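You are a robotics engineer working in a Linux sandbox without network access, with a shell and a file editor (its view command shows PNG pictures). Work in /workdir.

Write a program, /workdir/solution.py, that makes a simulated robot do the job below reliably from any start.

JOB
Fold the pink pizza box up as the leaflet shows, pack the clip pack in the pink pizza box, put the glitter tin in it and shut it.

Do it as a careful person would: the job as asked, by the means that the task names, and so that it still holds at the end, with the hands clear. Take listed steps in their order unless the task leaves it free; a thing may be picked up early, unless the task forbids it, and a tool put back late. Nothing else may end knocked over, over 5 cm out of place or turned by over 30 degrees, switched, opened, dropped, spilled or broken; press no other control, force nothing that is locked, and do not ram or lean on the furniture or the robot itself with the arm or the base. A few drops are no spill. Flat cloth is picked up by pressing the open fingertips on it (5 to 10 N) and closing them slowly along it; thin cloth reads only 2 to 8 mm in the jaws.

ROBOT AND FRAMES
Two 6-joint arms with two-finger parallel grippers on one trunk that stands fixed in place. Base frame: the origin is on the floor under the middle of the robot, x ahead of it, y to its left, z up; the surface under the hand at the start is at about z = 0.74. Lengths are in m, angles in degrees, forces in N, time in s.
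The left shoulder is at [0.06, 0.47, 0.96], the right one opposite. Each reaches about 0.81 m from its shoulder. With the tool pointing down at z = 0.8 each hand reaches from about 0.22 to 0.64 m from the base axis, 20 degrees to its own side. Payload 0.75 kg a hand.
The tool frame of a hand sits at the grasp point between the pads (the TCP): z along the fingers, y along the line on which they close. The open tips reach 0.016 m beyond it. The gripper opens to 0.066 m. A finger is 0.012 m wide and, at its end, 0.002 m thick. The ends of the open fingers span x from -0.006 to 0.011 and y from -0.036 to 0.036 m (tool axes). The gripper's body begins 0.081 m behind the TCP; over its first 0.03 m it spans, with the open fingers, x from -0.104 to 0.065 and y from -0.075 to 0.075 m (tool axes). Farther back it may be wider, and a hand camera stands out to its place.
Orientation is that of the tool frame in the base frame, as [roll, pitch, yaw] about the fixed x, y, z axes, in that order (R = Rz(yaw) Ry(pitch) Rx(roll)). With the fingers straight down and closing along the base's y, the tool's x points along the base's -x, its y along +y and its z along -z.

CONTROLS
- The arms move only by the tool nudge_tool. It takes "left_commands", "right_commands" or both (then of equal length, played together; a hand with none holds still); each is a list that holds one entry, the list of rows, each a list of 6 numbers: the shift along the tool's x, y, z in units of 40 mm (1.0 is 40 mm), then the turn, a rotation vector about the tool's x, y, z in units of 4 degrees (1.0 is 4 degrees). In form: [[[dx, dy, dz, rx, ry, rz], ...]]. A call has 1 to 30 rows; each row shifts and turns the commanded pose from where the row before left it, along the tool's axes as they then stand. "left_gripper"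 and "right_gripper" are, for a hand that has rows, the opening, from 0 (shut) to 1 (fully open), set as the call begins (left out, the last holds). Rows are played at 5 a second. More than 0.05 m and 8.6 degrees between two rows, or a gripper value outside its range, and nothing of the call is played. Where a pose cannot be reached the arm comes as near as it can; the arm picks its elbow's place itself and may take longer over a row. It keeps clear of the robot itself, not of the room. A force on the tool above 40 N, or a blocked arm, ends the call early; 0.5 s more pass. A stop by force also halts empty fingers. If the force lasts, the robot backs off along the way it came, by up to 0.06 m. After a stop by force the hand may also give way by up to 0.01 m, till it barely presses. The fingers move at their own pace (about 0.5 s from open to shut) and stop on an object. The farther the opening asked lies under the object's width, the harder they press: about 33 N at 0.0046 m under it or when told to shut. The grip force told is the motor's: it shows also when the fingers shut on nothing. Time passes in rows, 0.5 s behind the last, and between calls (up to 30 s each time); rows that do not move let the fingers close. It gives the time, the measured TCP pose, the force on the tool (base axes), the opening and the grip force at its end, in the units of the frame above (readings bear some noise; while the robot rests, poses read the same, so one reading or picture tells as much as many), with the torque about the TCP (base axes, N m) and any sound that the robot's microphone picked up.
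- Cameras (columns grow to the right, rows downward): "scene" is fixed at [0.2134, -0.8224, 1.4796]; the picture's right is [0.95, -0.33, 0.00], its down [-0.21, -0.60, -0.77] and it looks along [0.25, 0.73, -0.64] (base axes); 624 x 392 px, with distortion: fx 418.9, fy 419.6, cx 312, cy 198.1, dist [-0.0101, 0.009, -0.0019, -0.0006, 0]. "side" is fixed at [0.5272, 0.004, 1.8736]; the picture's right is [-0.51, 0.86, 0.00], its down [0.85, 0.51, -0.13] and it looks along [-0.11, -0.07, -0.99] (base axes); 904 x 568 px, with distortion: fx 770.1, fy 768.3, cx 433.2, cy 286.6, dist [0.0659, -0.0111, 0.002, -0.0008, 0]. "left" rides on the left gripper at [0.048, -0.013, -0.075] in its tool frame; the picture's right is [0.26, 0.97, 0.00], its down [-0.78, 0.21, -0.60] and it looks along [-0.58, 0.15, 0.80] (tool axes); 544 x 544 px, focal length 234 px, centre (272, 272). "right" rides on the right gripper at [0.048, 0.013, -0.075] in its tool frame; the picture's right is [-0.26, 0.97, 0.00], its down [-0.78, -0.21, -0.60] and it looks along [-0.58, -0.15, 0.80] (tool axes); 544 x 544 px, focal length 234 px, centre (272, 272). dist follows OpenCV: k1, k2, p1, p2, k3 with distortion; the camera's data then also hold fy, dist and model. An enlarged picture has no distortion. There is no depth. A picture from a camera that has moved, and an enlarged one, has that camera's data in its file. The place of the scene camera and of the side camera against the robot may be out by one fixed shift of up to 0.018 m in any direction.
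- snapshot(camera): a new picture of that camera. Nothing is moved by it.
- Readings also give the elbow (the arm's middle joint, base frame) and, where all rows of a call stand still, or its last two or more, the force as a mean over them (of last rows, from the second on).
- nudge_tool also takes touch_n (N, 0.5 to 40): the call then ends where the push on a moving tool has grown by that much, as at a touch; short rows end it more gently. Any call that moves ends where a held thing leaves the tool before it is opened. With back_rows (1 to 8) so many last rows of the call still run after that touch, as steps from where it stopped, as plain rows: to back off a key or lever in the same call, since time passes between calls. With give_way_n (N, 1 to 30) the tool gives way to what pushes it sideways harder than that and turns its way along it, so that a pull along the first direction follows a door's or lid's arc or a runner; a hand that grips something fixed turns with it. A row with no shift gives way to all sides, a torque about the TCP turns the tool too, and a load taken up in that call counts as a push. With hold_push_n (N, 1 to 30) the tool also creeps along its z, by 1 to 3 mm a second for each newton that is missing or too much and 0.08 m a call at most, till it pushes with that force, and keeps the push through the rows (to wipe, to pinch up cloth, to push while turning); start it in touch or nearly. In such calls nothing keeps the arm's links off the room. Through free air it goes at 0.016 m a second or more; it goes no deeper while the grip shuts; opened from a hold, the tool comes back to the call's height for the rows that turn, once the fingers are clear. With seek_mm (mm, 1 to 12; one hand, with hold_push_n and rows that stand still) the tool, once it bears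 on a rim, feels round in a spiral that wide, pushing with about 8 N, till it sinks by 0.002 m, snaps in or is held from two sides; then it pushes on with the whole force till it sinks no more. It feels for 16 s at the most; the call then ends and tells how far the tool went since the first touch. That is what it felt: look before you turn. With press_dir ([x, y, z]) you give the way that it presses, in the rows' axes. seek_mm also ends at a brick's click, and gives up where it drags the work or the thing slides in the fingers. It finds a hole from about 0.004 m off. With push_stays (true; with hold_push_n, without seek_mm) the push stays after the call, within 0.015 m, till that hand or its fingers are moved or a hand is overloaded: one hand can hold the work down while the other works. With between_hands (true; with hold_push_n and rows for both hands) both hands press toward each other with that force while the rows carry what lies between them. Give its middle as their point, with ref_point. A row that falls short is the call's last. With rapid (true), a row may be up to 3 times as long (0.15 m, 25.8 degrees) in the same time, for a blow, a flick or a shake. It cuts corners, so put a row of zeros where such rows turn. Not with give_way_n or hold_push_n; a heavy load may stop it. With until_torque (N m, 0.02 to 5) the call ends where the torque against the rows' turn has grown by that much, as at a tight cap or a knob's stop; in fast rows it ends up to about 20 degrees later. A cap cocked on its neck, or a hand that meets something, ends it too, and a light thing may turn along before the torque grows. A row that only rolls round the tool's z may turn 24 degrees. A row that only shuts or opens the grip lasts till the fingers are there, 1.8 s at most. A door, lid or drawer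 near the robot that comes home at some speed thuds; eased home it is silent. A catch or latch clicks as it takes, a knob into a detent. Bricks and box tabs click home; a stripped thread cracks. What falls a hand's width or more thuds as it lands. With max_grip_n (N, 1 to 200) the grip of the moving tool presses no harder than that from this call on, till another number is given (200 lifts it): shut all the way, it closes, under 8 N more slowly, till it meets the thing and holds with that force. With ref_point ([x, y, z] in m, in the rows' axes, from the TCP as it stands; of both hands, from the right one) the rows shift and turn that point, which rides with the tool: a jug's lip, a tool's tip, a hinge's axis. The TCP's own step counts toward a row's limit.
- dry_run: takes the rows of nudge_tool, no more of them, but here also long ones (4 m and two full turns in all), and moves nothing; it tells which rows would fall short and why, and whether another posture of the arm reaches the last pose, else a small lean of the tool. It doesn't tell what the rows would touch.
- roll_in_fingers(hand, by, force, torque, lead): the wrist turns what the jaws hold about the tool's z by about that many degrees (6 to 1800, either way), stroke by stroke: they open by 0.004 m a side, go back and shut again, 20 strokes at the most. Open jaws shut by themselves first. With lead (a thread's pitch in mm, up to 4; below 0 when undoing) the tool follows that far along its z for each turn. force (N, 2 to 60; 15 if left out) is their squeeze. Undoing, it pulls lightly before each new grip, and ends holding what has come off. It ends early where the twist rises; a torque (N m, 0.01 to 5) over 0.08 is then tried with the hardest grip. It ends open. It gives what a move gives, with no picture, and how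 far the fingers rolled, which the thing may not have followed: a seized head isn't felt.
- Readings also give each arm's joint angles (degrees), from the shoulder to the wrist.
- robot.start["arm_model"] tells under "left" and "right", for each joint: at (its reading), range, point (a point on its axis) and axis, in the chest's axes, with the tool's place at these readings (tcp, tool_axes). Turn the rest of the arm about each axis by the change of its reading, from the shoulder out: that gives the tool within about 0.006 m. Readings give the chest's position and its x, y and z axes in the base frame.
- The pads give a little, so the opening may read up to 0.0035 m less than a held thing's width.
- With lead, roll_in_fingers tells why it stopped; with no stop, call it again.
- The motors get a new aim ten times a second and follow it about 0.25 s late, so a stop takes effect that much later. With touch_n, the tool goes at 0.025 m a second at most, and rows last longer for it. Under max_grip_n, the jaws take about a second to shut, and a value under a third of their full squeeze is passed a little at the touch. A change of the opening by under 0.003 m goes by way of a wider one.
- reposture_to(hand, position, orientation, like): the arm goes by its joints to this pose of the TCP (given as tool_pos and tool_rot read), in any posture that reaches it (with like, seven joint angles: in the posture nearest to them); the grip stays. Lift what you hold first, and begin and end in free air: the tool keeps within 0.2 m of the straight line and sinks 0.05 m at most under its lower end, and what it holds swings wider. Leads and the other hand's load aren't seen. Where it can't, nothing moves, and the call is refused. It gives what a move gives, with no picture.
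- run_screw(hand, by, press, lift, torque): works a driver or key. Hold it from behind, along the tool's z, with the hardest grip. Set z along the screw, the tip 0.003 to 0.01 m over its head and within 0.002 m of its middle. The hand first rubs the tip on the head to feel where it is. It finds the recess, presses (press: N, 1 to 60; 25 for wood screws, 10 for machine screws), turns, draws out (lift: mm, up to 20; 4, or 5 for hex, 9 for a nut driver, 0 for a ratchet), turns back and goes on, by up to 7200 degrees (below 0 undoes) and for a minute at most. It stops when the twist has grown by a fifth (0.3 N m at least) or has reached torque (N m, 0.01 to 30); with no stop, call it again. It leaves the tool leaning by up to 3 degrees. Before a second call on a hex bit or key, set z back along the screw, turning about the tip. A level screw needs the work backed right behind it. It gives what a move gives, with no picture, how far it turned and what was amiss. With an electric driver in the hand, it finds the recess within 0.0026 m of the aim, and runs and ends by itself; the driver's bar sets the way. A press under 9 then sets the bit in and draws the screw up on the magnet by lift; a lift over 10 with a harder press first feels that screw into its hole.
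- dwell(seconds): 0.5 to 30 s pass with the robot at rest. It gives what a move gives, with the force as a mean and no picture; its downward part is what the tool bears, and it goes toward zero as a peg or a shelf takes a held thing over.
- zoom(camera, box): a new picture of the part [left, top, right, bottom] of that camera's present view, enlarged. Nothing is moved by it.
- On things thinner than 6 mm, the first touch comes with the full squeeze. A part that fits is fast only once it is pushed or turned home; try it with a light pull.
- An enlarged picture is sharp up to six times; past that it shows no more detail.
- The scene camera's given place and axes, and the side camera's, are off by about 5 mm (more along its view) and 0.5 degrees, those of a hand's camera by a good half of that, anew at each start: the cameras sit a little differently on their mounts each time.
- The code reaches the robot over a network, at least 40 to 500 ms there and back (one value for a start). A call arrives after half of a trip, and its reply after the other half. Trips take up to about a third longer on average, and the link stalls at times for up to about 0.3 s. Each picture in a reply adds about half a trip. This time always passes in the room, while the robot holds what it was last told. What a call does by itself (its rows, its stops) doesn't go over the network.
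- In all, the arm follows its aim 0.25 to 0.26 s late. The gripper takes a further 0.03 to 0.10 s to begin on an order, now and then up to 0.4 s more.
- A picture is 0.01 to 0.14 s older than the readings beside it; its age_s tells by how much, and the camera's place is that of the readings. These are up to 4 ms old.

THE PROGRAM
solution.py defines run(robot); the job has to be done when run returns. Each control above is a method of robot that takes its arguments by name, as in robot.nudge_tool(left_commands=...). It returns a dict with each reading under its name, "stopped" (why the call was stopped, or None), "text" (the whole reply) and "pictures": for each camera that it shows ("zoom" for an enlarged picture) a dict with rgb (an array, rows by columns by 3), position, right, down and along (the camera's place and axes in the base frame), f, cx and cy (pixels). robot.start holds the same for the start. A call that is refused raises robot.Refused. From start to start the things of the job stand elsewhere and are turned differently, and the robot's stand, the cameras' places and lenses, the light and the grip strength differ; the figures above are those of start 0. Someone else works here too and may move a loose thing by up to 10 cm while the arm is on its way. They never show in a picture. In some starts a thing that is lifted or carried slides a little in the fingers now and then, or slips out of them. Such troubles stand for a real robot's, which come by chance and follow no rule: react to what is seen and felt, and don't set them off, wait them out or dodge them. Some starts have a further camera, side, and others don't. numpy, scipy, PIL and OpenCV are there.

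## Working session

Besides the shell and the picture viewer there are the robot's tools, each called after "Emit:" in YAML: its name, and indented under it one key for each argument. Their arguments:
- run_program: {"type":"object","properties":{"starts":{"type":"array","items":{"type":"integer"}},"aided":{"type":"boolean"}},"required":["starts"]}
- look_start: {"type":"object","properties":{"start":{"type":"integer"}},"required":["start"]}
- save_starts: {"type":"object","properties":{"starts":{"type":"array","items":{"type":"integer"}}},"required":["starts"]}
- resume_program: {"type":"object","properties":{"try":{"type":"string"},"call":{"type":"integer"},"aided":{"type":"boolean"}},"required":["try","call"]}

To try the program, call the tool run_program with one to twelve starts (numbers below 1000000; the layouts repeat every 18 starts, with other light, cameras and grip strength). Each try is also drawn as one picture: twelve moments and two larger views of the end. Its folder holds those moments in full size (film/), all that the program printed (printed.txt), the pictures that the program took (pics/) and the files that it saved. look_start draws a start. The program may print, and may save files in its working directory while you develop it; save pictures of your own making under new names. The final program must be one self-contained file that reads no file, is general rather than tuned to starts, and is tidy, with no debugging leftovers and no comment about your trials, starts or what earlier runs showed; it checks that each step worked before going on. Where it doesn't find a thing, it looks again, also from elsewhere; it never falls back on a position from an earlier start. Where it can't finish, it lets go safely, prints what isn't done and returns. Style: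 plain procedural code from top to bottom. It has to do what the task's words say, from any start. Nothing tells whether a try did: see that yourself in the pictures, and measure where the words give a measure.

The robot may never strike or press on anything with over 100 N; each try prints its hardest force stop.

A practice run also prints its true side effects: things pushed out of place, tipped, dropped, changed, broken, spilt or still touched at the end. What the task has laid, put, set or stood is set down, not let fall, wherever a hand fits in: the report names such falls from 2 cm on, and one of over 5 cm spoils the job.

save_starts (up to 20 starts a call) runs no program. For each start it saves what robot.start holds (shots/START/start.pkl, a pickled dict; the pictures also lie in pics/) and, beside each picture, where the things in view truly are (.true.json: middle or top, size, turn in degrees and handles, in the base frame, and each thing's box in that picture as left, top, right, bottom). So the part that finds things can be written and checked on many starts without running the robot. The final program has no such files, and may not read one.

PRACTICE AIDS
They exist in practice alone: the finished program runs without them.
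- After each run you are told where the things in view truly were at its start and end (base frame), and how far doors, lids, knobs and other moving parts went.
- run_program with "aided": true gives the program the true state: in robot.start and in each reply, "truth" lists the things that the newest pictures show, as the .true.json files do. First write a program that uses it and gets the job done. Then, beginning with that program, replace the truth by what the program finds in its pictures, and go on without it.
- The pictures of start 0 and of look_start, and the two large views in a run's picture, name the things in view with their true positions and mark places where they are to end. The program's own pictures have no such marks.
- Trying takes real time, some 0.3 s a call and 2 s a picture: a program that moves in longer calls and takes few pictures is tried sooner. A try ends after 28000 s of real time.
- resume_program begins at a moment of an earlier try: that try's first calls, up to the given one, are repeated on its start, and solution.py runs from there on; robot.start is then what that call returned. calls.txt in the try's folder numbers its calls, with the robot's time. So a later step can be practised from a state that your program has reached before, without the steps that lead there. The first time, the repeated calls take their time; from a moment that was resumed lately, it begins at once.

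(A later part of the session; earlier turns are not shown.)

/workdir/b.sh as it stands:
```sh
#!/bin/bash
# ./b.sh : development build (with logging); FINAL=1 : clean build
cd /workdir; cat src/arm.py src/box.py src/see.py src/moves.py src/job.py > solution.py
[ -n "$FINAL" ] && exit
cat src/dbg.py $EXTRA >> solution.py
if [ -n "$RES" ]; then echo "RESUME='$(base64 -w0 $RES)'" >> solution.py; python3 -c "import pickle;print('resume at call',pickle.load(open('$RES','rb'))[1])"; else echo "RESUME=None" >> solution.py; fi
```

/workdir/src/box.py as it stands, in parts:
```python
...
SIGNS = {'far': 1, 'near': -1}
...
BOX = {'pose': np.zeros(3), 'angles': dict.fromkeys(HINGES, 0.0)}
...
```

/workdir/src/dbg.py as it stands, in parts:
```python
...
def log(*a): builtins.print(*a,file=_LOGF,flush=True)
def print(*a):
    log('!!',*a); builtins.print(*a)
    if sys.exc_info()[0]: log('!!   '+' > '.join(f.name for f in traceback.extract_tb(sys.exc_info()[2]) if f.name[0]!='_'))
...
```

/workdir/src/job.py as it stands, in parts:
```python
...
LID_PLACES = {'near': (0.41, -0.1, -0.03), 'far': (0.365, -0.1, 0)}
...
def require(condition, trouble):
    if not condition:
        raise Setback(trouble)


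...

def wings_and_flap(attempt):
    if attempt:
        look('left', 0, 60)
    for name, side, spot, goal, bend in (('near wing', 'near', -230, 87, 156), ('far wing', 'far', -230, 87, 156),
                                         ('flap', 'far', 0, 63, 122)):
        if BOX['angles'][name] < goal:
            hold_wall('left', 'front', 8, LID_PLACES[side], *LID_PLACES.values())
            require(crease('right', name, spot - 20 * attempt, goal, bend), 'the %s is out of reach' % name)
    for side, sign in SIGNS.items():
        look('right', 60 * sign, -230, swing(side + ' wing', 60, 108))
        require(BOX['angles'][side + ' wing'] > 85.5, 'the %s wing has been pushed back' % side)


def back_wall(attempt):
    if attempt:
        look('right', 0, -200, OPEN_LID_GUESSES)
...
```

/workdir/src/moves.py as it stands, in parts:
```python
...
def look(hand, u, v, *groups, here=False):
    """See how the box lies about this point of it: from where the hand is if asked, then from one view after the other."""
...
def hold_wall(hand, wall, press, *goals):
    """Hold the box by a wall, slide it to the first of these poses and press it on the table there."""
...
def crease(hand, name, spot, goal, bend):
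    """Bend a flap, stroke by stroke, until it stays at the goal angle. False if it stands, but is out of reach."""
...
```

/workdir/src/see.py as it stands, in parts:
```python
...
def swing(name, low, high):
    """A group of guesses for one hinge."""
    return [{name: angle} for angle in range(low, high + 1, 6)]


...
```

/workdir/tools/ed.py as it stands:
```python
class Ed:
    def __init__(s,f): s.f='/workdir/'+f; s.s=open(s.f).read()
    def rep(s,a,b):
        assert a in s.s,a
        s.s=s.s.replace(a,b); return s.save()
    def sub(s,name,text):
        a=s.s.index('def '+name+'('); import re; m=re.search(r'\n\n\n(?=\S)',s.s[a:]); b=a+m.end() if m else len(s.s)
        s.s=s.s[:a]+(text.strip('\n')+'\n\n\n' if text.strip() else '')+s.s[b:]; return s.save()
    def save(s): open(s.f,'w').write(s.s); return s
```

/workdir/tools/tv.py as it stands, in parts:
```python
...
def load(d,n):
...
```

View /workdir/view/a.png

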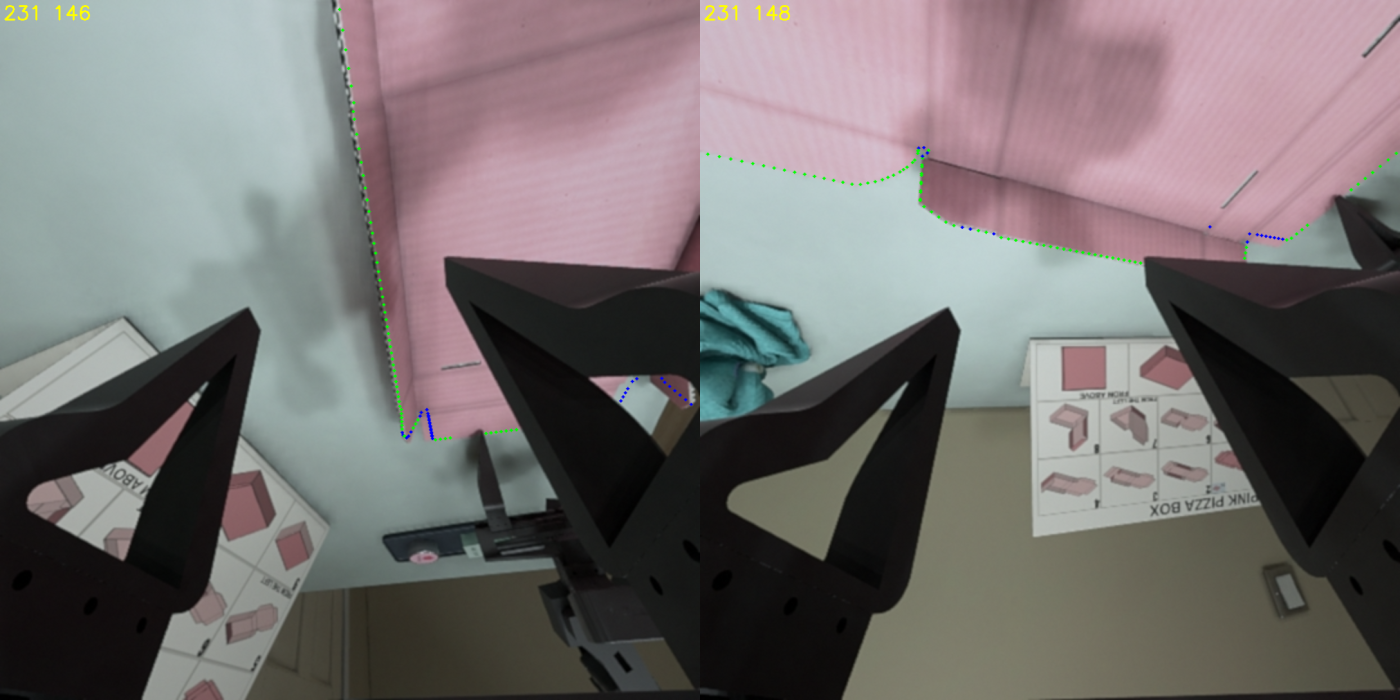

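```bash
cd /workdir && python3 - <<'E'
import pickle,glob,re
for d in sorted(glob.glob('runs/04[12]_*')):
    try: a=pickle.load(open(d+'/cp_back_ears.pkl','rb'))[3]['angles']; b=pickle.load(open(d+'/cp_wings_and_flap.pkl','rb'))[3]['angles']
    except Exception as e: continue
    t={}; hist=[]
    for l in open(d+'/log.txt'):
        if not l.startswith(('SEEN','UNSEEN')):
            for k,v in re.findall(r' (near|far|nw|fw)=(-?\d+)',l): t[k]=int(v)
        if l.startswith('CP') and l.split()[1] in ('side_walls','inner_wall','back_ears','wings_and_flap','glitter_tin'): hist.append('%d/%d'%(t['near'],t['far']))
    print(d[-3:],'est near %.1f far %.1f | %.1f %.1f nw %.1f fw %.1f'%(a['near'],a['far'],b['near'],b['far'],b['near wing'],b['far wing']),'true',hist,t.get('nw'),t.get('fw'))
E
```

```text
200 est near 90.1 far 89.6 | 89.5 89.2 nw 86.6 fw 89.8 true ['90/86', '91/89', '91/89', '91/89', '91/89'] 88 91
201 est near 88.6 far 91.5 | 88.3 91.2 nw 92.2 fw 90.0 true ['87/86', '89/89', '89/91', '89/91', '89/91'] 93 90
203 est near 89.2 far 90.1 | 88.5 89.9 nw 89.0 fw 92.9 true ['89/85', '88/89', '90/90', '90/90', '90/90'] 91 94
204 est near 89.3 far 89.9 | 88.6 89.9 nw 89.6 fw 90.7 true ['92/85', '89/88', '89/88', '89/88', '89/88'] 93 91
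205 est near 89.2 far 89.8 | 88.6 89.3 nw 87.5 fw 94.7 true ['88/85', '89/89', '89/90', '89/90', '89/90'] 89 96
206 est near 88.5 far 89.7 | 87.6 89.4 nw 89.2 fw 87.8 true ['86/87', '89/89', '89/89', '89/89', '89/89'] 91 89
208 est near 89.3 far 90.8 | 88.5 90.9 nw 89.5 fw 89.7 true ['89/86', '89/88', '89/91', '89/91', '89/91'] 92 91
211 est near 88.7 far 89.8 | 87.9 89.2 nw 90.3 fw 89.2 true ['88/83', '89/88', '89/90', '89/90', '89/90'] 92 91
214 est near 89.7 far 89.2 | 89.3 89.0 nw 87.7 fw 86.6 true ['92/86', '90/88', '90/90', '90/90', '90/90'] 89 88
216 est near 89.3 far 89.7 | 88.4 89.2 nw 88.3 fw 91.9 true ['86/88', '88/89', '90/89', '90/89', '90/89'] 90 93
217 est near 90.9 far 89.1 | 90.0 89.0 nw 88.2 fw 92.9 true ['89/87', '89/89', '91/89', '91/89'] 90 93
220 est near 88.4 far 88.9 | 87.9 89.1 nw 90.1 fw 89.1 true ['89/88', '90/89', '90/89', '90/89', '90/89'] 92 90
221 est near 89.6 far 88.8 | 88.9 89.0 nw 87.0 fw 91.5 true ['90/86', '90/89', '90/89', '90/89', '90/89'] 89 92
222 est near 88.3 far 90.1 | 87.4 89.6 nw 89.8 fw 91.6 true ['89/86', '90/88', '89/90', '89/90', '89/90'] 92 92
223 est near 91.0 far 89.9 | 90.8 90.2 nw 87.6 fw 89.4 true ['88/84', '89/89', '92/91', '92/91', '92/91'] 89 90
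224 est near 88.4 far 90.4 | 87.9 90.5 nw 86.9 fw 89.2 true ['87/87', '89/89', '89/91', '89/91', '89/91'] 88 90
225 est near 89.9 far 91.0 | 89.7 90.8 nw 88.6 fw 90.0 true ['84/86', '89/89', '90/91', '90/91', '90/90'] 90 90
226 est near 90.1 far 91.2 | 89.3 91.4 nw 89.9 fw 90.7 true ['90/87', '90/89', '90/91', '90/91', '90/91'] 92 92
227 est near 90.9 far 89.9 | 90.4 89.3 nw 86.3 fw 90.9 true ['87/82', '89/88', '92/90', '92/90', '92/90'] 83 92
228 est near 90.1 far 89.7 | 89.4 89.6 nw 89.0 fw 90.6 true ['90/86', '89/89', '90/89', '90/89', '90/89'] 91 92
229 est near 90.0 far 90.1 | 89.2 90.0 nw 87.7 fw 88.3 true ['92/84', '90/88', '90/90', '90/90', '90/90'] 90 90
230 est near 89.8 far 89.3 | 89.0 89.6 nw 88.1 fw 89.2 true ['91/87', '90/88', '90/90', '90/90', '90/90'] 90 90
231 est near 89.4 far 88.9 | 88.7 89.6 nw 90.4 fw 93.0 true ['90/86', '90/88', '90/88', '90/88', '90/88'] 92 94
```

```bash
cd /workdir && python3 - <<'E'
import sys; sys.path.insert(0,'tools')
from ed import Ed
e=Ed('src/job.py')
e.sub('wings_and_flap','''
def wings_and_flap(attempt):
    if attempt:
        look('left', 0, 60)
    # A wing only passes inside its side wall if it leans in about as far as that wall does.
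    goals = {side: np.clip(BOX['angles'][side] - 0.5, 88, 91) for side in SIGNS}
    for name, side, spot, goal, bend in (('near wing', 'near', -230, goals['near'], 156),
                                         ('far wing', 'far', -230, goals['far'], 156), ('flap', 'far', 0, 63, 122)):
        if BOX['angles'][name] < goal:
            hold_wall('left', 'front', 8, LID_PLACES[side], *LID_PLACES.values())
            require(crease('right', name, spot - 20 * attempt, goal, bend), 'the %s is out of reach' % name)
    for side, sign in SIGNS.items():
        look('right', 60 * sign, -230, swing(side + ' wing', 60, 108))
        require(BOX['angles'][side + ' wing'] > goals[side] - 3, 'the %s wing has been pushed back' % side)
''')
E
./b.sh && python3 tools/fake.py 107 | tail -3
```

```text
fake ok t=592 calls=422
 TIGHT right press_tabs 28 room 7 ease 1.00
```

Emit:
run_program:
  starts: [232,233,234,235,236,237,238,239,240,241,242,243]
  aided: true

```text
start 232: the program ran to its end; ended at 807 s after 562 calls; force stops 2, the hardest at 44 N; side effects: none; picture: runs/043_start232/film.png
truly, at the start (base frame, m): pink pizza box middle [0.259, -0.037, 0.741], turned 179.0 degrees; clip pack middle [0.476, 0.238, 0.754], turned -119.0 degrees; pink pizza box inside top [0.259, -0.039, 0.743], turned 179.0 degrees; glitter tin middle [0.371, 0.306, 0.754], turned -133.0 degrees; pink pizza box left side middle [0.385, -0.039, 0.741], turned to 0.0 degrees (shut 90.0, open 0.0); goods tray middle [0.43, 0.268, 0.745], turned -123.0 degrees; pink pizza box left front ear middle [0.387, 0.093, 0.741], turned to -0.0 degrees (shut 90.0, open 0.0); pink pizza box left back ear middle [0.383, -0.17, 0.741], turned to 0.0 degrees (shut 90.0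, open 0.0); pink pizza box front wall middle [0.261, 0.094, 0.741], turned to -0.0 degrees (shut 90.0, open 0.0); pink pizza box back wall middle [0.257, -0.169, 0.741], turned to -0.0 degrees (shut 90.0, open 0.0); pink pizza box wall top middle [0.262, 0.122, 0.741], turned to -0.0 degrees (shut 90.0, open 0.0); pink pizza box inner wall middle [0.262, 0.149, 0.741], turned to 0.0 degrees (shut 90.0, open 0.0); pink pizza box left lid wing middle [0.371, -0.3, 0.741], turned to 0.0 degrees (shut 90.0, open 0.0); pink pizza box lid middle [0.255, -0.295, 0.741], turned to 0.0 degrees (shut 90.0, open 0.0); box leaflet middle [0.695, -0.137, 0.873], turned -84.0 degrees
truly, at the end (base frame, m): pink pizza box middle [0.39, -0.092, 0.741], turned -177.0 degrees; clip pack middle [0.347, -0.081, 0.753], turned -177.0 degrees; pink pizza box inside top [0.39, -0.094, 0.743], turned -177.0 degrees; glitter tin middle [0.429, -0.058, 0.753], turned -55.0 degrees; goods tray middle [0.43, 0.267, 0.745], turned -123.0 degrees; pink pizza box wall top middle [0.385, 0.011, 0.791], turned to 82.2 degrees (shut 90.0, open 0.0); pink pizza box front wall middle [0.385, 0.014, 0.766], turned to 89.5 degrees (shut 90.0, open 0.0); pink pizza box inner wall middle [0.385, 0.007, 0.767], turned to 96.8 degrees (shut 90.0, open 0.0); pink pizza box lid flap middle [0.385, 0.004, 0.764], turned to 88.4 degrees (shut 90.0, open 0.0); pink pizza box back wall middle [0.395, -0.199, 0.766], turned to 89.9 degrees (shut 90.0, open 0.0); pink pizza box left front ear middle [0.457, 0.014, 0.766], turned to 89.6 degrees (shut 90.0, open 0.0); pink pizza box left back ear middle [0.468, -0.192, 0.766], turned to 89.6 degrees (shut 90.0, open 0.0); pink pizza box lid middle [0.39, -0.097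, 0.787], turned to 91.9 degrees (shut 90.0, open 0.0); pink pizza box right side middle [0.289, -0.097, 0.766], turned to 91.4 degrees (shut 90.0, open 0.0); pink pizza box right lid wing middle [0.294, -0.099, 0.768], turned to 92.9 degrees (shut 90.0, open 0.0); pink pizza box left lid wing middle [0.486, -0.09, 0.768], turned to 92.4 degrees (shut 90.0, open 0.0)
truly, parts that move: pink pizza box left side turns from 90 (shut) to 0 (open) degrees: 0 at the start, 0 to 146.4 on the way, 89.9 at the end; pink pizza box left front ear turns from 90 (shut) to 0 (open) degrees: -0 at the start, -21.7 to 163 on the way, 89.6 at the end; pink pizza box left back ear turns from 90 (shut) to 0 (open) degrees: 0 at the start, -22.2 to 170.6 on the way, 89.6 at the end; pink pizza box front wall turns from 90 (shut) to 0 (open) degrees: -0 at the start, -0.6 to 90.7 on the way, 89.5 at the end; pink pizza box back wall turns from 90 (shut) to 0 (open) degrees: -0 at the start, -0.2 to 90.6 on the way, 89.9 at the end; pink pizza box wall top turns from 90 (shut) to 0 (open) degrees: -0 at the start, -0.4 to 98.3 on the way, 82.2 at the end; pink pizza box inner wall turns from 90 (shut) to 0 (open) degrees: 0 at the start, 0 to 109.9 on the way, 96.8 at the end; pink pizza box left lid wing turns from 90 (shut) to 0 (open) degrees: 0 at the start, 0 to 166.1 on the way, 92.4 at the end
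The box is folded, packed and shut.

start 233: the program ran to its end; ended at 978 s after 617 calls; force stops 3, the hardest at 41 N; side effects: none; picture: runs/043_start233/film.png
truly, at the start (base frame, m): pink pizza box middle [0.391, -0.077, 0.741], turned 179.0 degrees; clip pack middle [0.44, 0.299, 0.754], turned -63.0 degrees; pink pizza box inside top [0.391, -0.079, 0.743], turned 179.0 degrees; glitter tin middle [0.325, 0.251, 0.754], turned -77.0 degrees; pink pizza box right side middle [0.265, -0.076, 0.741], turned to 0.0 degrees (shut 90.0, open 0.0); pink pizza box back wall middle [0.39, -0.208, 0.741], turned to -0.0 degrees (shut 90.0, open 0.0); pink pizza box right back ear middle [0.264, -0.207, 0.741], turned to 0.0 degrees (shut 90.0, open 0.0); goods tray middle [0.39, 0.278, 0.745], turned -67.0 degrees; pink pizza box front wall middle [0.392, 0.054, 0.741], turned to -0.0 degrees (shut 90.0, open 0.0); pink pizza box right front ear middle [0.266, 0.056, 0.741], turned to -0.0 degrees (shut 90.0, open 0.0); pink pizza box left side middle [0.517, -0.078, 0.741], turned to 0.0 degrees (shut 90.0, open 0.0); pink pizza box wall top middle [0.392, 0.082, 0.741], turned to -0.0 degrees (shut 90.0, open 0.0); pink pizza box inner wall middle [0.392, 0.109, 0.741], turned to 0.0 degrees (shut 90.0, open 0.0); pink pizza box left back ear middle [0.516, -0.209, 0.741], turned to 0.0 degrees (shut 90.0, open 0.0); pink pizza box left front ear middle [0.518, 0.054, 0.741], turned to -0.0 degrees (shut 90.0, open 0.0); pink pizza box lid middle [0.389, -0.334, 0.741], turned to 0.0 degrees (shut 90.0, open 0.0)
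truly, at the end (base frame, m): pink pizza box middle [0.398, -0.097, 0.741], turned -177.0 degrees; clip pack middle [0.354, -0.085, 0.753], turned -177.0 degrees; glitter tin middle [0.435, -0.061, 0.753], turned 1.0 degrees; goods tray middle [0.39, 0.278, 0.745], turned -67.0 degrees; pink pizza box wall top middle [0.393, 0.007, 0.791], turned to 82.6 degrees (shut 90.0, open 0.0); pink pizza box right front ear middle [0.321, 0.003, 0.766], turned to 89.6 degrees (shut 90.0, open 0.0); pink pizza box front wall middle [0.393, 0.01, 0.766], turned to 89.5 degrees (shut 90.0, open 0.0); pink pizza box inner wall middle [0.393, 0.003, 0.767], turned to 96.5 degrees (shut 90.0, open 0.0); pink pizza box right back ear middle [0.328, -0.203, 0.766], turned to 89.7 degrees (shut 90.0, open 0.0); pink pizza box lid flap middle [0.393, 0.0, 0.764], turned to 88.8 degrees (shut 90.0, open 0.0); pink pizza box back wall middle [0.403, -0.203, 0.766], turned to 90.2 degrees (shut 90.0, open 0.0); pink pizza box left front ear middle [0.465, 0.01, 0.766], turned to 89.6 degrees (shut 90.0, open 0.0); pink pizza box left back ear middle [0.476, -0.196, 0.766], turned to 89.7 degrees (shut 90.0, open 0.0); pink pizza box lid middle [0.398, -0.101, 0.787], turned to 91.5 degrees (shut 90.0, open 0.0); pink pizza box right side middle [0.296, -0.101, 0.766], turned to 89.5 degrees (shut 90.0, open 0.0); pink pizza box right lid wing middle [0.302, -0.103, 0.768], turned to 93.0 degrees (shut 90.0, open 0.0)
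truly, parts that move: pink pizza box right side turns from 90 (shut) to 0 (open) degrees: 0 at the start, 0 to 153.8 on the way, 89.5 at the end; pink pizza box back wall turns from 90 (shut) to 0 (open) degrees: -0 at the start, -0.2 to 90.6 on the way, 90.2 at the end; pink pizza box right back ear turns from 90 (shut) to 0 (open) degrees: 0 at the start, -51.6 to 169.8 on the way, 89.7 at the end; pink pizza box front wall turns from 90 (shut) to 0 (open) degrees: -0 at the start, -0.4 to 90.6 on the way, 89.5 at the end; pink pizza box right front ear turns from 90 (shut) to 0 (open) degrees: -0 at the start, -51.5 to 172 on the way, 89.6 at the end; pink pizza box left side turns from 90 (shut) to 0 (open) degrees: 0 at the start, 0 to 148.5 on the way, 90 at the end; pink pizza box wall top turns from 90 (shut) to 0 (open) degrees: -0 at the start, -0.4 to 98.4 on the way, 82.6 at the end; pink pizza box inner wall turns from 90 (shut) to 0 (open) degrees: 0 at the start, 0 to 109.6 on the way, 96.5 at the end
The box is folded, packed and shut.

start 234: the program ran to its end; ended at 863 s after 541 calls; force stops 5, the hardest at 49 N; side effects: none; picture: runs/043_start234/film.png
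truly, at the start (base frame, m): pink pizza box middle [0.438, -0.091, 0.741], turned -156.0 degrees; clip pack middle [0.485, 0.324, 0.754], turned -71.0 degrees; pink pizza box inside top [0.439, -0.092, 0.743], turned -156.0 degrees; glitter tin middle [0.364, 0.292, 0.754], turned -85.0 degrees; goods tray middle [0.431, 0.31, 0.745], turned -75.0 degrees; pink pizza box right front ear middle [0.269, -0.021, 0.741], turned to -0.0 degrees (shut 90.0, open 0.0); pink pizza box right side middle [0.323, -0.142, 0.741], turned to 0.0 degrees (shut 90.0, open 0.0); pink pizza box front wall middle [0.384, 0.029, 0.741], turned to -0.0 degrees (shut 90.0, open 0.0); pink pizza box wall top middle [0.373, 0.054, 0.741], turned to -0.0 degrees (shut 90.0, open 0.0); pink pizza box inner wall middle [0.362, 0.079, 0.741], turned to 0.0 degrees (shut 90.0, open 0.0); pink pizza box right back ear middle [0.376, -0.262, 0.741], turned to 0.0 degrees (shut 90.0, open 0.0); pink pizza box left front ear middle [0.499, 0.082, 0.741], turned to -0.0 degrees (shut 90.0, open 0.0); pink pizza box back wall middle [0.492, -0.211, 0.741], turned to -0.0 degrees (shut 90.0, open 0.0); pink pizza box left side middle [0.553, -0.039, 0.741], turned to 0.0 degrees (shut 90.0, open 0.0)
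truly, at the end (base frame, m): pink pizza box middle [0.395, -0.089, 0.741], turned -176.0 degrees; clip pack middle [0.35, -0.075, 0.753], turned 4.0 degrees; pink pizza box inside top [0.395, -0.091, 0.743], turned -176.0 degrees; glitter tin middle [0.433, -0.053, 0.753], turned -6.0 degrees; goods tray middle [0.431, 0.31, 0.745], turned -75.0 degrees; pink pizza box wall top middle [0.388, 0.014, 0.791], turned to 81.0 degrees (shut 90.0, open 0.0); pink pizza box right front ear middle [0.315, 0.009, 0.766], turned to 89.6 degrees (shut 90.0, open 0.0); pink pizza box front wall middle [0.388, 0.017, 0.766], turned to 89.5 degrees (shut 90.0, open 0.0); pink pizza box inner wall middle [0.388, 0.01, 0.767], turned to 98.0 degrees (shut 90.0, open 0.0); pink pizza box lid flap middle [0.388, 0.007, 0.764], turned to 87.6 degrees (shut 90.0, open 0.0); pink pizza box right back ear middle [0.328, -0.197, 0.766], turned to 89.5 degrees (shut 90.0, open 0.0); pink pizza box back wall middle [0.402, -0.196, 0.766], turned to 89.3 degrees (shut 90.0, open 0.0); pink pizza box left front ear middle [0.46, 0.019, 0.766], turned to 89.6 degrees (shut 90.0, open 0.0); pink pizza box left back ear middle [0.476, -0.187, 0.766], turned to 89.5 degrees (shut 90.0, open 0.0); pink pizza box lid middle [0.395, -0.095, 0.787], turned to 92.5 degrees (shut 90.0, open 0.0); pink pizza box right side middle [0.293, -0.096, 0.766], turned to 89.5 degrees (shut 90.0, open 0.0)
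truly, parts that move: pink pizza box right front ear turns from 90 (shut) to 0 (open) degrees: -0 at the start, -47.3 to 172 on the way, 89.6 at the end; pink pizza box right side turns from 90 (shut) to 0 (open) degrees: 0 at the start, 0 to 152.2 on the way, 89.5 at the end; pink pizza box front wall turns from 90 (shut) to 0 (open) degrees: -0 at the start, -1 to 90.7 on the way, 89.5 at the end; pink pizza box wall top turns from 90 (shut) to 0 (open) degrees: -0 at the start, -0.4 to 97.3 on the way, 81 at the end; pink pizza box inner wall turns from 90 (shut) to 0 (open) degrees: 0 at the start, 0 to 109.5 on the way, 98 at the end; pink pizza box right back ear turns from 90 (shut) to 0 (open) degrees: 0 at the start, -47.3 to 167.5 on the way, 89.5 at the end; pink pizza box left front ear turns from 90 (shut) to 0 (open) degrees: -0 at the start, -27.8 to 164 on the way, 89.6 at the end; pink pizza box back wall turns from 90 (shut) to 0 (open) degrees: -0 at the start, -0.6 to 90.7 on the way, 89.3 at the end
The box is folded, packed and shut.

start 235: the program ran to its end; ended at 784 s after 539 calls; force stops 3, the hardest at 44 N; side effects: none; picture: runs/043_start235/film.png
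truly, at the start (base frame, m): pink pizza box middle [0.286, -0.103, 0.741], turned 168.0 degrees; clip pack middle [0.366, 0.236, 0.754], turned 136.0 degrees; pink pizza box inside top [0.286, -0.105, 0.743], turned 168.0 degrees; glitter tin middle [0.459, 0.32, 0.754], turned 122.0 degrees; pink pizza box left side middle [0.41, -0.129, 0.741], turned to 0.0 degrees (shut 90.0, open 0.0); goods tray middle [0.406, 0.273, 0.745], turned 132.0 degrees; pink pizza box front wall middle [0.313, 0.025, 0.741], turned to -0.0 degrees (shut 90.0, open 0.0); pink pizza box left front ear middle [0.437, 0.0, 0.741], turned to -0.0 degrees (shut 90.0, open 0.0); pink pizza box back wall middle [0.259, -0.232, 0.741], turned to -0.0 degrees (shut 90.0, open 0.0); pink pizza box wall top middle [0.319, 0.053, 0.741], turned to -0.0 degrees (shut 90.0, open 0.0); pink pizza box left back ear middle [0.383, -0.257, 0.741], turned to 0.0 degrees (shut 90.0, open 0.0); pink pizza box right side middle [0.163, -0.077, 0.741], turned to 0.0 degrees (shut 90.0, open 0.0); pink pizza box inner wall middle [0.325, 0.079, 0.741], turned to 0.0 degrees (shut 90.0, open 0.0); pink pizza box right front ear middle [0.19, 0.052, 0.741], turned to -0.0 degrees (shut 90.0, open 0.0); pink pizza box lid middle [0.233, -0.355, 0.741], turned to 0.0 degrees (shut 90.0, open 0.0); pink pizza box left lid wing middle [0.347, -0.382, 0.741], turned to 0.0 degrees (shut 90.0, open 0.0)
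truly, at the end (base frame, m): pink pizza box middle [0.403, -0.09, 0.741], turned -177.0 degrees; clip pack middle [0.358, -0.075, 0.753], turned -178.0 degrees; pink pizza box inside top [0.403, -0.092, 0.743], turned -177.0 degrees; glitter tin middle [0.442, -0.052, 0.753], turned -160.0 degrees; goods tray middle [0.406, 0.273, 0.745], turned 132.0 degrees; pink pizza box wall top middle [0.398, 0.013, 0.791], turned to 81.5 degrees (shut 90.0, open 0.0); pink pizza box right front ear middle [0.326, 0.01, 0.766], turned to 89.6 degrees (shut 90.0, open 0.0); pink pizza box front wall middle [0.398, 0.017, 0.766], turned to 89.5 degrees (shut 90.0, open 0.0); pink pizza box inner wall middle [0.398, 0.01, 0.767], turned to 97.6 degrees (shut 90.0, open 0.0); pink pizza box lid flap middle [0.399, 0.006, 0.764], turned to 88.9 degrees (shut 90.0, open 0.0); pink pizza box right back ear middle [0.334, -0.197, 0.766], turned to 89.8 degrees (shut 90.0, open 0.0); pink pizza box back wall middle [0.409, -0.196, 0.766], turned to 90.3 degrees (shut 90.0, open 0.0); pink pizza box left front ear middle [0.471, 0.017, 0.766], turned to 89.6 degrees (shut 90.0, open 0.0); pink pizza box left back ear middle [0.482, -0.19, 0.766], turned to 89.8 degrees (shut 90.0, open 0.0); pink pizza box lid middle [0.404, -0.095, 0.787], turned to 91.5 degrees (shut 90.0, open 0.0); pink pizza box right side middle [0.302, -0.095, 0.766], turned to 89.9 degrees (shut 90.0, open 0.0)
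truly, parts that move: pink pizza box left side turns from 90 (shut) to 0 (open) degrees: 0 at the start, 0 to 148.3 on the way, 89.6 at the end; pink pizza box front wall turns from 90 (shut) to 0 (open) degrees: -0 at the start, -0.3 to 90.6 on the way, 89.5 at the end; pink pizza box left front ear turns from 90 (shut) to 0 (open) degrees: -0 at the start, -26.6 to 165.6 on the way, 89.6 at the end; pink pizza box back wall turns from 90 (shut) to 0 (open) degrees: -0 at the start, -0.6 to 90.6 on the way, 90.3 at the end; pink pizza box wall top turns from 90 (shut) to 0 (open) degrees: -0 at the start, -0.5 to 97.9 on the way, 81.5 at the end; pink pizza box left back ear turns from 90 (shut) to 0 (open) degrees: 0 at the start, -26.8 to 172 on the way, 89.8 at the end; pink pizza box right side turns from 90 (shut) to 0 (open) degrees: 0 at the start, 0 to 160 on the way, 89.9 at the end; pink pizza box inner wall turns from 90 (shut) to 0 (open) degrees: 0 at the start, 0 to 109.1 on the way, 97.6 at the end
The box is folded, packed and shut.

start 236: the program ran to its end; ended at 851 s after 531 calls; force stops 3, the hardest at 44 N; side effects: none; picture: runs/043_start236/film.png
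truly, at the start (base frame, m): pink pizza box middle [0.368, -0.097, 0.741], turned 177.0 degrees; clip pack middle [0.38, 0.23, 0.754], turned -146.0 degrees; pink pizza box inside top [0.368, -0.099, 0.743], turned 177.0 degrees; glitter tin middle [0.318, 0.338, 0.754], turned -160.0 degrees; pink pizza box right side middle [0.242, -0.091, 0.741], turned to 0.0 degrees (shut 90.0, open 0.0); pink pizza box front wall middle [0.374, 0.034, 0.741], turned to -0.0 degrees (shut 90.0, open 0.0); pink pizza box wall top middle [0.375, 0.062, 0.741], turned to -0.0 degrees (shut 90.0, open 0.0); pink pizza box right front ear middle [0.248, 0.041, 0.741], turned to -0.0 degrees (shut 90.0, open 0.0); pink pizza box left side middle [0.494, -0.103, 0.741], turned to 0.0 degrees (shut 90.0, open 0.0); pink pizza box back wall middle [0.362, -0.228, 0.741], turned to -0.0 degrees (shut 90.0, open 0.0); pink pizza box inner wall middle [0.377, 0.089, 0.741], turned to 0.0 degrees (shut 90.0, open 0.0); pink pizza box left front ear middle [0.5, 0.029, 0.741], turned to -0.0 degrees (shut 90.0, open 0.0); pink pizza box right back ear middle [0.236, -0.222, 0.741], turned to 0.0 degrees (shut 90.0, open 0.0); goods tray middle [0.353, 0.278, 0.745], turned -150.0 degrees; pink pizza box left back ear middle [0.488, -0.234, 0.741], turned to 0.0 degrees (shut 90.0, open 0.0); box leaflet middle [0.668, -0.049, 0.873], turned -95.0 degrees
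truly, at the end (base frame, m): pink pizza box middle [0.403, -0.096, 0.741], turned -178.0 degrees; clip pack middle [0.36, -0.084, 0.753], turned -178.0 degrees; pink pizza box inside top [0.403, -0.098, 0.743], turned -178.0 degrees; glitter tin middle [0.444, -0.059, 0.753], turned -83.0 degrees; goods tray middle [0.353, 0.278, 0.745], turned -150.0 degrees; pink pizza box wall top middle [0.398, 0.007, 0.791], turned to 82.9 degrees (shut 90.0, open 0.0); pink pizza box right front ear middle [0.326, 0.004, 0.766], turned to 89.6 degrees (shut 90.0, open 0.0); pink pizza box front wall middle [0.398, 0.011, 0.766], turned to 89.5 degrees (shut 90.0, open 0.0); pink pizza box right back ear middle [0.333, -0.202, 0.766], turned to 89.7 degrees (shut 90.0, open 0.0); pink pizza box inner wall middle [0.399, 0.004, 0.767], turned to 96.2 degrees (shut 90.0, open 0.0); pink pizza box lid flap middle [0.399, 0.0, 0.764], turned to 88.7 degrees (shut 90.0, open 0.0); pink pizza box back wall middle [0.407, -0.202, 0.766], turned to 90.2 degrees (shut 90.0, open 0.0); pink pizza box left front ear middle [0.47, 0.01, 0.766], turned to 89.6 degrees (shut 90.0, open 0.0); pink pizza box left back ear middle [0.481, -0.196, 0.766], turned to 89.7 degrees (shut 90.0, open 0.0); pink pizza box lid middle [0.403, -0.101, 0.787], turned to 91.6 degrees (shut 90.0, open 0.0); pink pizza box right lid wing middle [0.306, -0.102, 0.768], turned to 89.6 degrees (shut 90.0, open 0.0)
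truly, parts that move: pink pizza box right side turns from 90 (shut) to 0 (open) degrees: 0 at the start, 0 to 159.6 on the way, 90.2 at the end; pink pizza box front wall turns from 90 (shut) to 0 (open) degrees: -0 at the start, -0.7 to 90.6 on the way, 89.5 at the end; pink pizza box wall top turns from 90 (shut) to 0 (open) degrees: -0 at the start, -0.5 to 97.8 on the way, 82.9 at the end; pink pizza box right front ear turns from 90 (shut) to 0 (open) degrees: -0 at the start, -73.2 to 172 on the way, 89.6 at the end; pink pizza box left side turns from 90 (shut) to 0 (open) degrees: 0 at the start, 0 to 148.7 on the way, 90.6 at the end; pink pizza box back wall turns from 90 (shut) to 0 (open) degrees: -0 at the start, -0.3 to 90.6 on the way, 90.2 at the end; pink pizza box inner wall turns from 90 (shut) to 0 (open) degrees: 0 at the start, 0 to 109 on the way, 96.2 at the end; pink pizza box left front ear turns from 90 (shut) to 0 (open) degrees: -0 at the start, -27.8 to 168.6 on the way, 89.6 at the end
The box is folded, packed and shut.

start 237: the program ran to its end; ended at 816 s after 527 calls; force stops 3, the hardest at 43 N; side effects: none; picture: runs/043_start237/film.png
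truly, at the start (base frame, m): pink pizza box middle [0.468, -0.133, 0.741], turned 177.0 degrees; clip pack middle [0.53, 0.217, 0.754], turned 76.0 degrees; pink pizza box inside top [0.468, -0.135, 0.743], turned 177.0 degrees; glitter tin middle [0.649, 0.178, 0.754], turned 62.0 degrees; pink pizza box right side middle [0.342, -0.126, 0.741], turned to 0.0 degrees (shut 90.0, open 0.0); pink pizza box right back ear middle [0.335, -0.256, 0.741], turned to 0.0 degrees (shut 90.0, open 0.0); pink pizza box back wall middle [0.46, -0.264, 0.741], turned to -0.0 degrees (shut 90.0, open 0.0); pink pizza box right lid wing middle [0.337, -0.387, 0.741], turned to 0.0 degrees (shut 90.0, open 0.0); pink pizza box right front ear middle [0.35, 0.006, 0.741], turned to -0.0 degrees (shut 90.0, open 0.0); pink pizza box lid middle [0.453, -0.39, 0.741], turned to 0.0 degrees (shut 90.0, open 0.0); pink pizza box front wall middle [0.475, -0.002, 0.741], turned to -0.0 degrees (shut 90.0, open 0.0); pink pizza box left side middle [0.594, -0.14, 0.741], turned to 0.0 degrees (shut 90.0, open 0.0); pink pizza box left back ear middle [0.586, -0.271, 0.741], turned to 0.0 degrees (shut 90.0, open 0.0); pink pizza box wall top middle [0.477, 0.026, 0.741], turned to -0.0 degrees (shut 90.0, open 0.0); pink pizza box inner wall middle [0.479, 0.053, 0.741], turned to 0.0 degrees (shut 90.0, open 0.0); pink pizza box left lid wing middle [0.569, -0.4, 0.741], turned to 0.0 degrees (shut 90.0, open 0.0)
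truly, at the end (base frame, m): pink pizza box middle [0.4, -0.088, 0.741], turned -177.0 degrees; clip pack middle [0.355, -0.075, 0.753], turned 3.0 degrees; pink pizza box inside top [0.4, -0.09, 0.743], turned -177.0 degrees; glitter tin middle [0.437, -0.055, 0.753], turned 49.0 degrees; pink pizza box wall top middle [0.395, 0.015, 0.791], turned to 81.6 degrees (shut 90.0, open 0.0); pink pizza box right front ear middle [0.323, 0.012, 0.766], turned to 89.6 degrees (shut 90.0, open 0.0); pink pizza box front wall middle [0.395, 0.019, 0.766], turned to 89.5 degrees (shut 90.0, open 0.0); pink pizza box inner wall middle [0.395, 0.011, 0.767], turned to 97.5 degrees (shut 90.0, open 0.0); pink pizza box lid flap middle [0.395, 0.008, 0.765], turned to 88.8 degrees (shut 90.0, open 0.0); pink pizza box right back ear middle [0.33, -0.195, 0.766], turned to 89.7 degrees (shut 90.0, open 0.0); pink pizza box back wall middle [0.405, -0.195, 0.766], turned to 90.1 degrees (shut 90.0, open 0.0); pink pizza box left front ear middle [0.467, 0.018, 0.766], turned to 89.6 degrees (shut 90.0, open 0.0); pink pizza box left back ear middle [0.479, -0.188, 0.766], turned to 89.7 degrees (shut 90.0, open 0.0); goods tray middle [0.582, 0.2, 0.745], turned 72.0 degrees; pink pizza box lid middle [0.4, -0.093, 0.788], turned to 91.5 degrees (shut 90.0, open 0.0); pink pizza box right side middle [0.298, -0.093, 0.766], turned to 89.5 degrees (shut 90.0, open 0.0)
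truly, parts that move: pink pizza box right side turns from 90 (shut) to 0 (open) degrees: 0 at the start, 0 to 151.1 on the way, 89.5 at the end; pink pizza box right back ear turns from 90 (shut) to 0 (open) degrees: 0 at the start, -42.8 to 171.4 on the way, 89.7 at the end; pink pizza box back wall turns from 90 (shut) to 0 (open) degrees: -0 at the start, -0.5 to 90.6 on the way, 90.1 at the end; pink pizza box right lid wing turns from 90 (shut) to 0 (open) degrees: 0 at the start, 0 to 163.4 on the way, 88.9 at the end; pink pizza box right front ear turns from 90 (shut) to 0 (open) degrees: -0 at the start, -42.6 to 172 on the way, 89.6 at the end; pink pizza box lid turns from 90 (shut) to 0 (open) degrees: 0 at the start, -2 to 91.5 on the way, 91.5 at the end; pink pizza box front wall turns from 90 (shut) to 0 (open) degrees: -0 at the start, -0.1 to 90.6 on the way, 89.5 at the end; pink pizza box left side turns from 90 (shut) to 0 (open) degrees: 0 at the start, 0 to 147.6 on the way, 89.5 at the end
The box is folded, packed and shut.

start 238: the program ran to its end; ended at 907 s after 520 calls; force stops 4, the hardest at 46 N; side effects: none; picture: runs/043_start238/film.png
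truly, at the start (base frame, m): pink pizza box middle [0.376, -0.162, 0.741], turned -160.0 degrees; clip pack middle [0.384, 0.262, 0.754], turned -2.0 degrees; pink pizza box inside top [0.376, -0.164, 0.743], turned -160.0 degrees; glitter tin middle [0.372, 0.138, 0.754], turned -16.0 degrees; goods tray middle [0.379, 0.208, 0.745], turned -6.0 degrees; pink pizza box inner wall middle [0.312, 0.013, 0.741], turned to 0.0 degrees (shut 90.0, open 0.0); pink pizza box wall top middle [0.321, -0.013, 0.741], turned to -0.0 degrees (shut 90.0, open 0.0); pink pizza box front wall middle [0.331, -0.039, 0.741], turned to -0.0 degrees (shut 90.0, open 0.0); pink pizza box left front ear middle [0.449, 0.005, 0.741], turned to -0.0 degrees (shut 90.0, open 0.0); pink pizza box back wall middle [0.42, -0.286, 0.741], turned to -0.0 degrees (shut 90.0, open 0.0); pink pizza box right side middle [0.257, -0.206, 0.741], turned to 0.0 degrees (shut 90.0, open 0.0); pink pizza box right back ear middle [0.302, -0.328, 0.741], turned to 0.0 degrees (shut 90.0, open 0.0); pink pizza box left side middle [0.494, -0.119, 0.741], turned to 0.0 degrees (shut 90.0, open 0.0); pink pizza box right front ear middle [0.212, -0.081, 0.741], turned to -0.0 degrees (shut 90.0, open 0.0); pink pizza box left back ear middle [0.539, -0.242, 0.741], turned to 0.0 degrees (shut 90.0, open 0.0); pink pizza box lid middle [0.464, -0.404, 0.741], turned to 0.0 degrees (shut 90.0, open 0.0)
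truly, at the end (base frame, m): pink pizza box middle [0.396, -0.093, 0.741], turned -178.0 degrees; clip pack middle [0.355, -0.074, 0.753], turned -178.0 degrees; pink pizza box inside top [0.396, -0.095, 0.743], turned -178.0 degrees; glitter tin middle [0.437, -0.057, 0.753], turned 61.0 degrees; goods tray middle [0.379, 0.208, 0.745], turned -6.0 degrees; pink pizza box wall top middle [0.393, 0.011, 0.791], turned to 80.6 degrees (shut 90.0, open 0.0); pink pizza box right front ear middle [0.321, 0.008, 0.765], turned to 89.6 degrees (shut 90.0, open 0.0); pink pizza box front wall middle [0.393, 0.014, 0.766], turned to 89.5 degrees (shut 90.0, open 0.0); pink pizza box inner wall middle [0.393, 0.007, 0.768], turned to 98.5 degrees (shut 90.0, open 0.0); pink pizza box right back ear middle [0.326, -0.199, 0.765], turned to 89.6 degrees (shut 90.0, open 0.0); pink pizza box lid flap middle [0.393, 0.003, 0.765], turned to 88.8 degrees (shut 90.0, open 0.0); pink pizza box back wall middle [0.4, -0.199, 0.766], turned to 90.0 degrees (shut 90.0, open 0.0); pink pizza box left front ear middle [0.465, 0.013, 0.766], turned to 89.6 degrees (shut 90.0, open 0.0); pink pizza box left back ear middle [0.474, -0.194, 0.766], turned to 89.6 degrees (shut 90.0, open 0.0); pink pizza box lid middle [0.397, -0.098, 0.788], turned to 91.5 degrees (shut 90.0, open 0.0); pink pizza box right side middle [0.295, -0.096, 0.766], turned to 91.3 degrees (shut 90.0, open 0.0)
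truly, parts that move: pink pizza box inner wall turns from 90 (shut) to 0 (open) degrees: 0 at the start, 0 to 110 on the way, 98.5 at the end; pink pizza box wall top turns from 90 (shut) to 0 (open) degrees: -0 at the start, -0.4 to 97.3 on the way, 80.6 at the end; pink pizza box front wall turns from 90 (shut) to 0 (open) degrees: -0 at the start, -0.4 to 90.6 on the way, 89.5 at the end; pink pizza box left front ear turns from 90 (shut) to 0 (open) degrees: -0 at the start, -26.4 to 166.7 on the way, 89.6 at the end; pink pizza box back wall turns from 90 (shut) to 0 (open) degrees: -0 at the start, -0.5 to 90.6 on the way, 90 at the end; pink pizza box right side turns from 90 (shut) to 0 (open) degrees: 0 at the start, 0 to 160.1 on the way, 91.3 at the end; pink pizza box right back ear turns from 90 (shut) to 0 (open) degrees: 0 at the start, -67.5 to 172 on the way, 89.6 at the end; pink pizza box left side turns from 90 (shut) to 0 (open) degrees: 0 at the start, 0 to 147.8 on the way, 89.4 at the end
The box is folded, packed and shut.

start 239: the program ran to its end; ended at 828 s after 548 calls; force stops 1, the hardest at 40 N; side effects: none; picture: runs/043_start239/film.png
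truly, at the start (base frame, m): pink pizza box middle [0.357, -0.105, 0.741], turned -175.0 degrees; clip pack middle [0.447, 0.214, 0.754], turned 115.0 degrees; pink pizza box inside top [0.357, -0.106, 0.743], turned -175.0 degrees; glitter tin middle [0.564, 0.258, 0.754], turned 101.0 degrees; pink pizza box back wall middle [0.369, -0.235, 0.741], turned to -0.0 degrees (shut 90.0, open 0.0); pink pizza box left back ear middle [0.494, -0.223, 0.741], turned to 0.0 degrees (shut 90.0, open 0.0); pink pizza box left side middle [0.482, -0.093, 0.741], turned to 0.0 degrees (shut 90.0, open 0.0); pink pizza box right back ear middle [0.244, -0.246, 0.741], turned to 0.0 degrees (shut 90.0, open 0.0); pink pizza box right side middle [0.231, -0.116, 0.741], turned to 0.0 degrees (shut 90.0, open 0.0); pink pizza box inner wall middle [0.339, 0.081, 0.741], turned to 0.0 degrees (shut 90.0, open 0.0); goods tray middle [0.499, 0.234, 0.745], turned 111.0 degrees; pink pizza box wall top middle [0.342, 0.054, 0.741], turned to -0.0 degrees (shut 90.0, open 0.0); pink pizza box lid middle [0.381, -0.361, 0.741], turned to 0.0 degrees (shut 90.0, open 0.0); pink pizza box front wall middle [0.345, 0.026, 0.741], turned to -0.0 degrees (shut 90.0, open 0.0); pink pizza box left front ear middle [0.47, 0.039, 0.741], turned to -0.0 degrees (shut 90.0, open 0.0); pink pizza box left lid wing middle [0.497, -0.353, 0.741], turned to 0.0 degrees (shut 90.0, open 0.0)
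truly, at the end (base frame, m): pink pizza box middle [0.394, -0.093, 0.741], turned -178.0 degrees; clip pack middle [0.351, -0.079, 0.753], turned -179.0 degrees; pink pizza box inside top [0.394, -0.095, 0.743], turned -178.0 degrees; glitter tin middle [0.438, -0.059, 0.753], turned 133.0 degrees; pink pizza box wall top middle [0.391, 0.011, 0.791], turned to 81.8 degrees (shut 90.0, open 0.0); pink pizza box right front ear middle [0.318, 0.008, 0.766], turned to 89.6 degrees (shut 90.0, open 0.0); goods tray middle [0.499, 0.234, 0.745], turned 111.0 degrees; pink pizza box front wall middle [0.391, 0.014, 0.766], turned to 89.5 degrees (shut 90.0, open 0.0); pink pizza box inner wall middle [0.391, 0.007, 0.767], turned to 97.3 degrees (shut 90.0, open 0.0); pink pizza box right back ear middle [0.323, -0.198, 0.766], turned to 89.9 degrees (shut 90.0, open 0.0); pink pizza box lid flap middle [0.391, 0.003, 0.764], turned to 88.9 degrees (shut 90.0, open 0.0); pink pizza box back wall middle [0.398, -0.199, 0.766], turned to 90.4 degrees (shut 90.0, open 0.0); pink pizza box left front ear middle [0.463, 0.013, 0.766], turned to 89.6 degrees (shut 90.0, open 0.0); pink pizza box left back ear middle [0.472, -0.193, 0.766], turned to 90.8 degrees (shut 90.0, open 0.0); pink pizza box lid middle [0.394, -0.098, 0.787], turned to 91.5 degrees (shut 90.0, open 0.0); pink pizza box right side middle [0.292, -0.096, 0.766], turned to 89.4 degrees (shut 90.0, open 0.0)
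truly, parts that move: pink pizza box back wall turns from 90 (shut) to 0 (open) degrees: -0 at the start, -0.3 to 90.7 on the way, 90.4 at the end; pink pizza box left back ear turns from 90 (shut) to 0 (open) degrees: 0 at the start, -24.6 to 166.9 on the way, 90.8 at the end; pink pizza box left side turns from 90 (shut) to 0 (open) degrees: 0 at the start, 0 to 147.4 on the way, 89.4 at the end; pink pizza box right back ear turns from 90 (shut) to 0 (open) degrees: 0 at the start, -42.3 to 172 on the way, 89.9 at the end; pink pizza box right side turns from 90 (shut) to 0 (open) degrees: 0 at the start, 0 to 150.6 on the way, 89.4 at the end; pink pizza box inner wall turns from 90 (shut) to 0 (open) degrees: 0 at the start, 0 to 108.2 on the way, 97.3 at the end; pink pizza box wall top turns from 90 (shut) to 0 (open) degrees: -0 at the start, -0.4 to 97.2 on the way, 81.8 at the end; pink pizza box lid turns from 90 (shut) to 0 (open) degrees: 0 at the start, -1.8 to 91.5 on the way, 91.5 at the end
The box is folded, packed and shut.

start 240: the program ran to its end; ended at 792 s after 530 calls; force stops 2, the hardest at 40 N; side effects: none; picture: runs/043_start240/film.png
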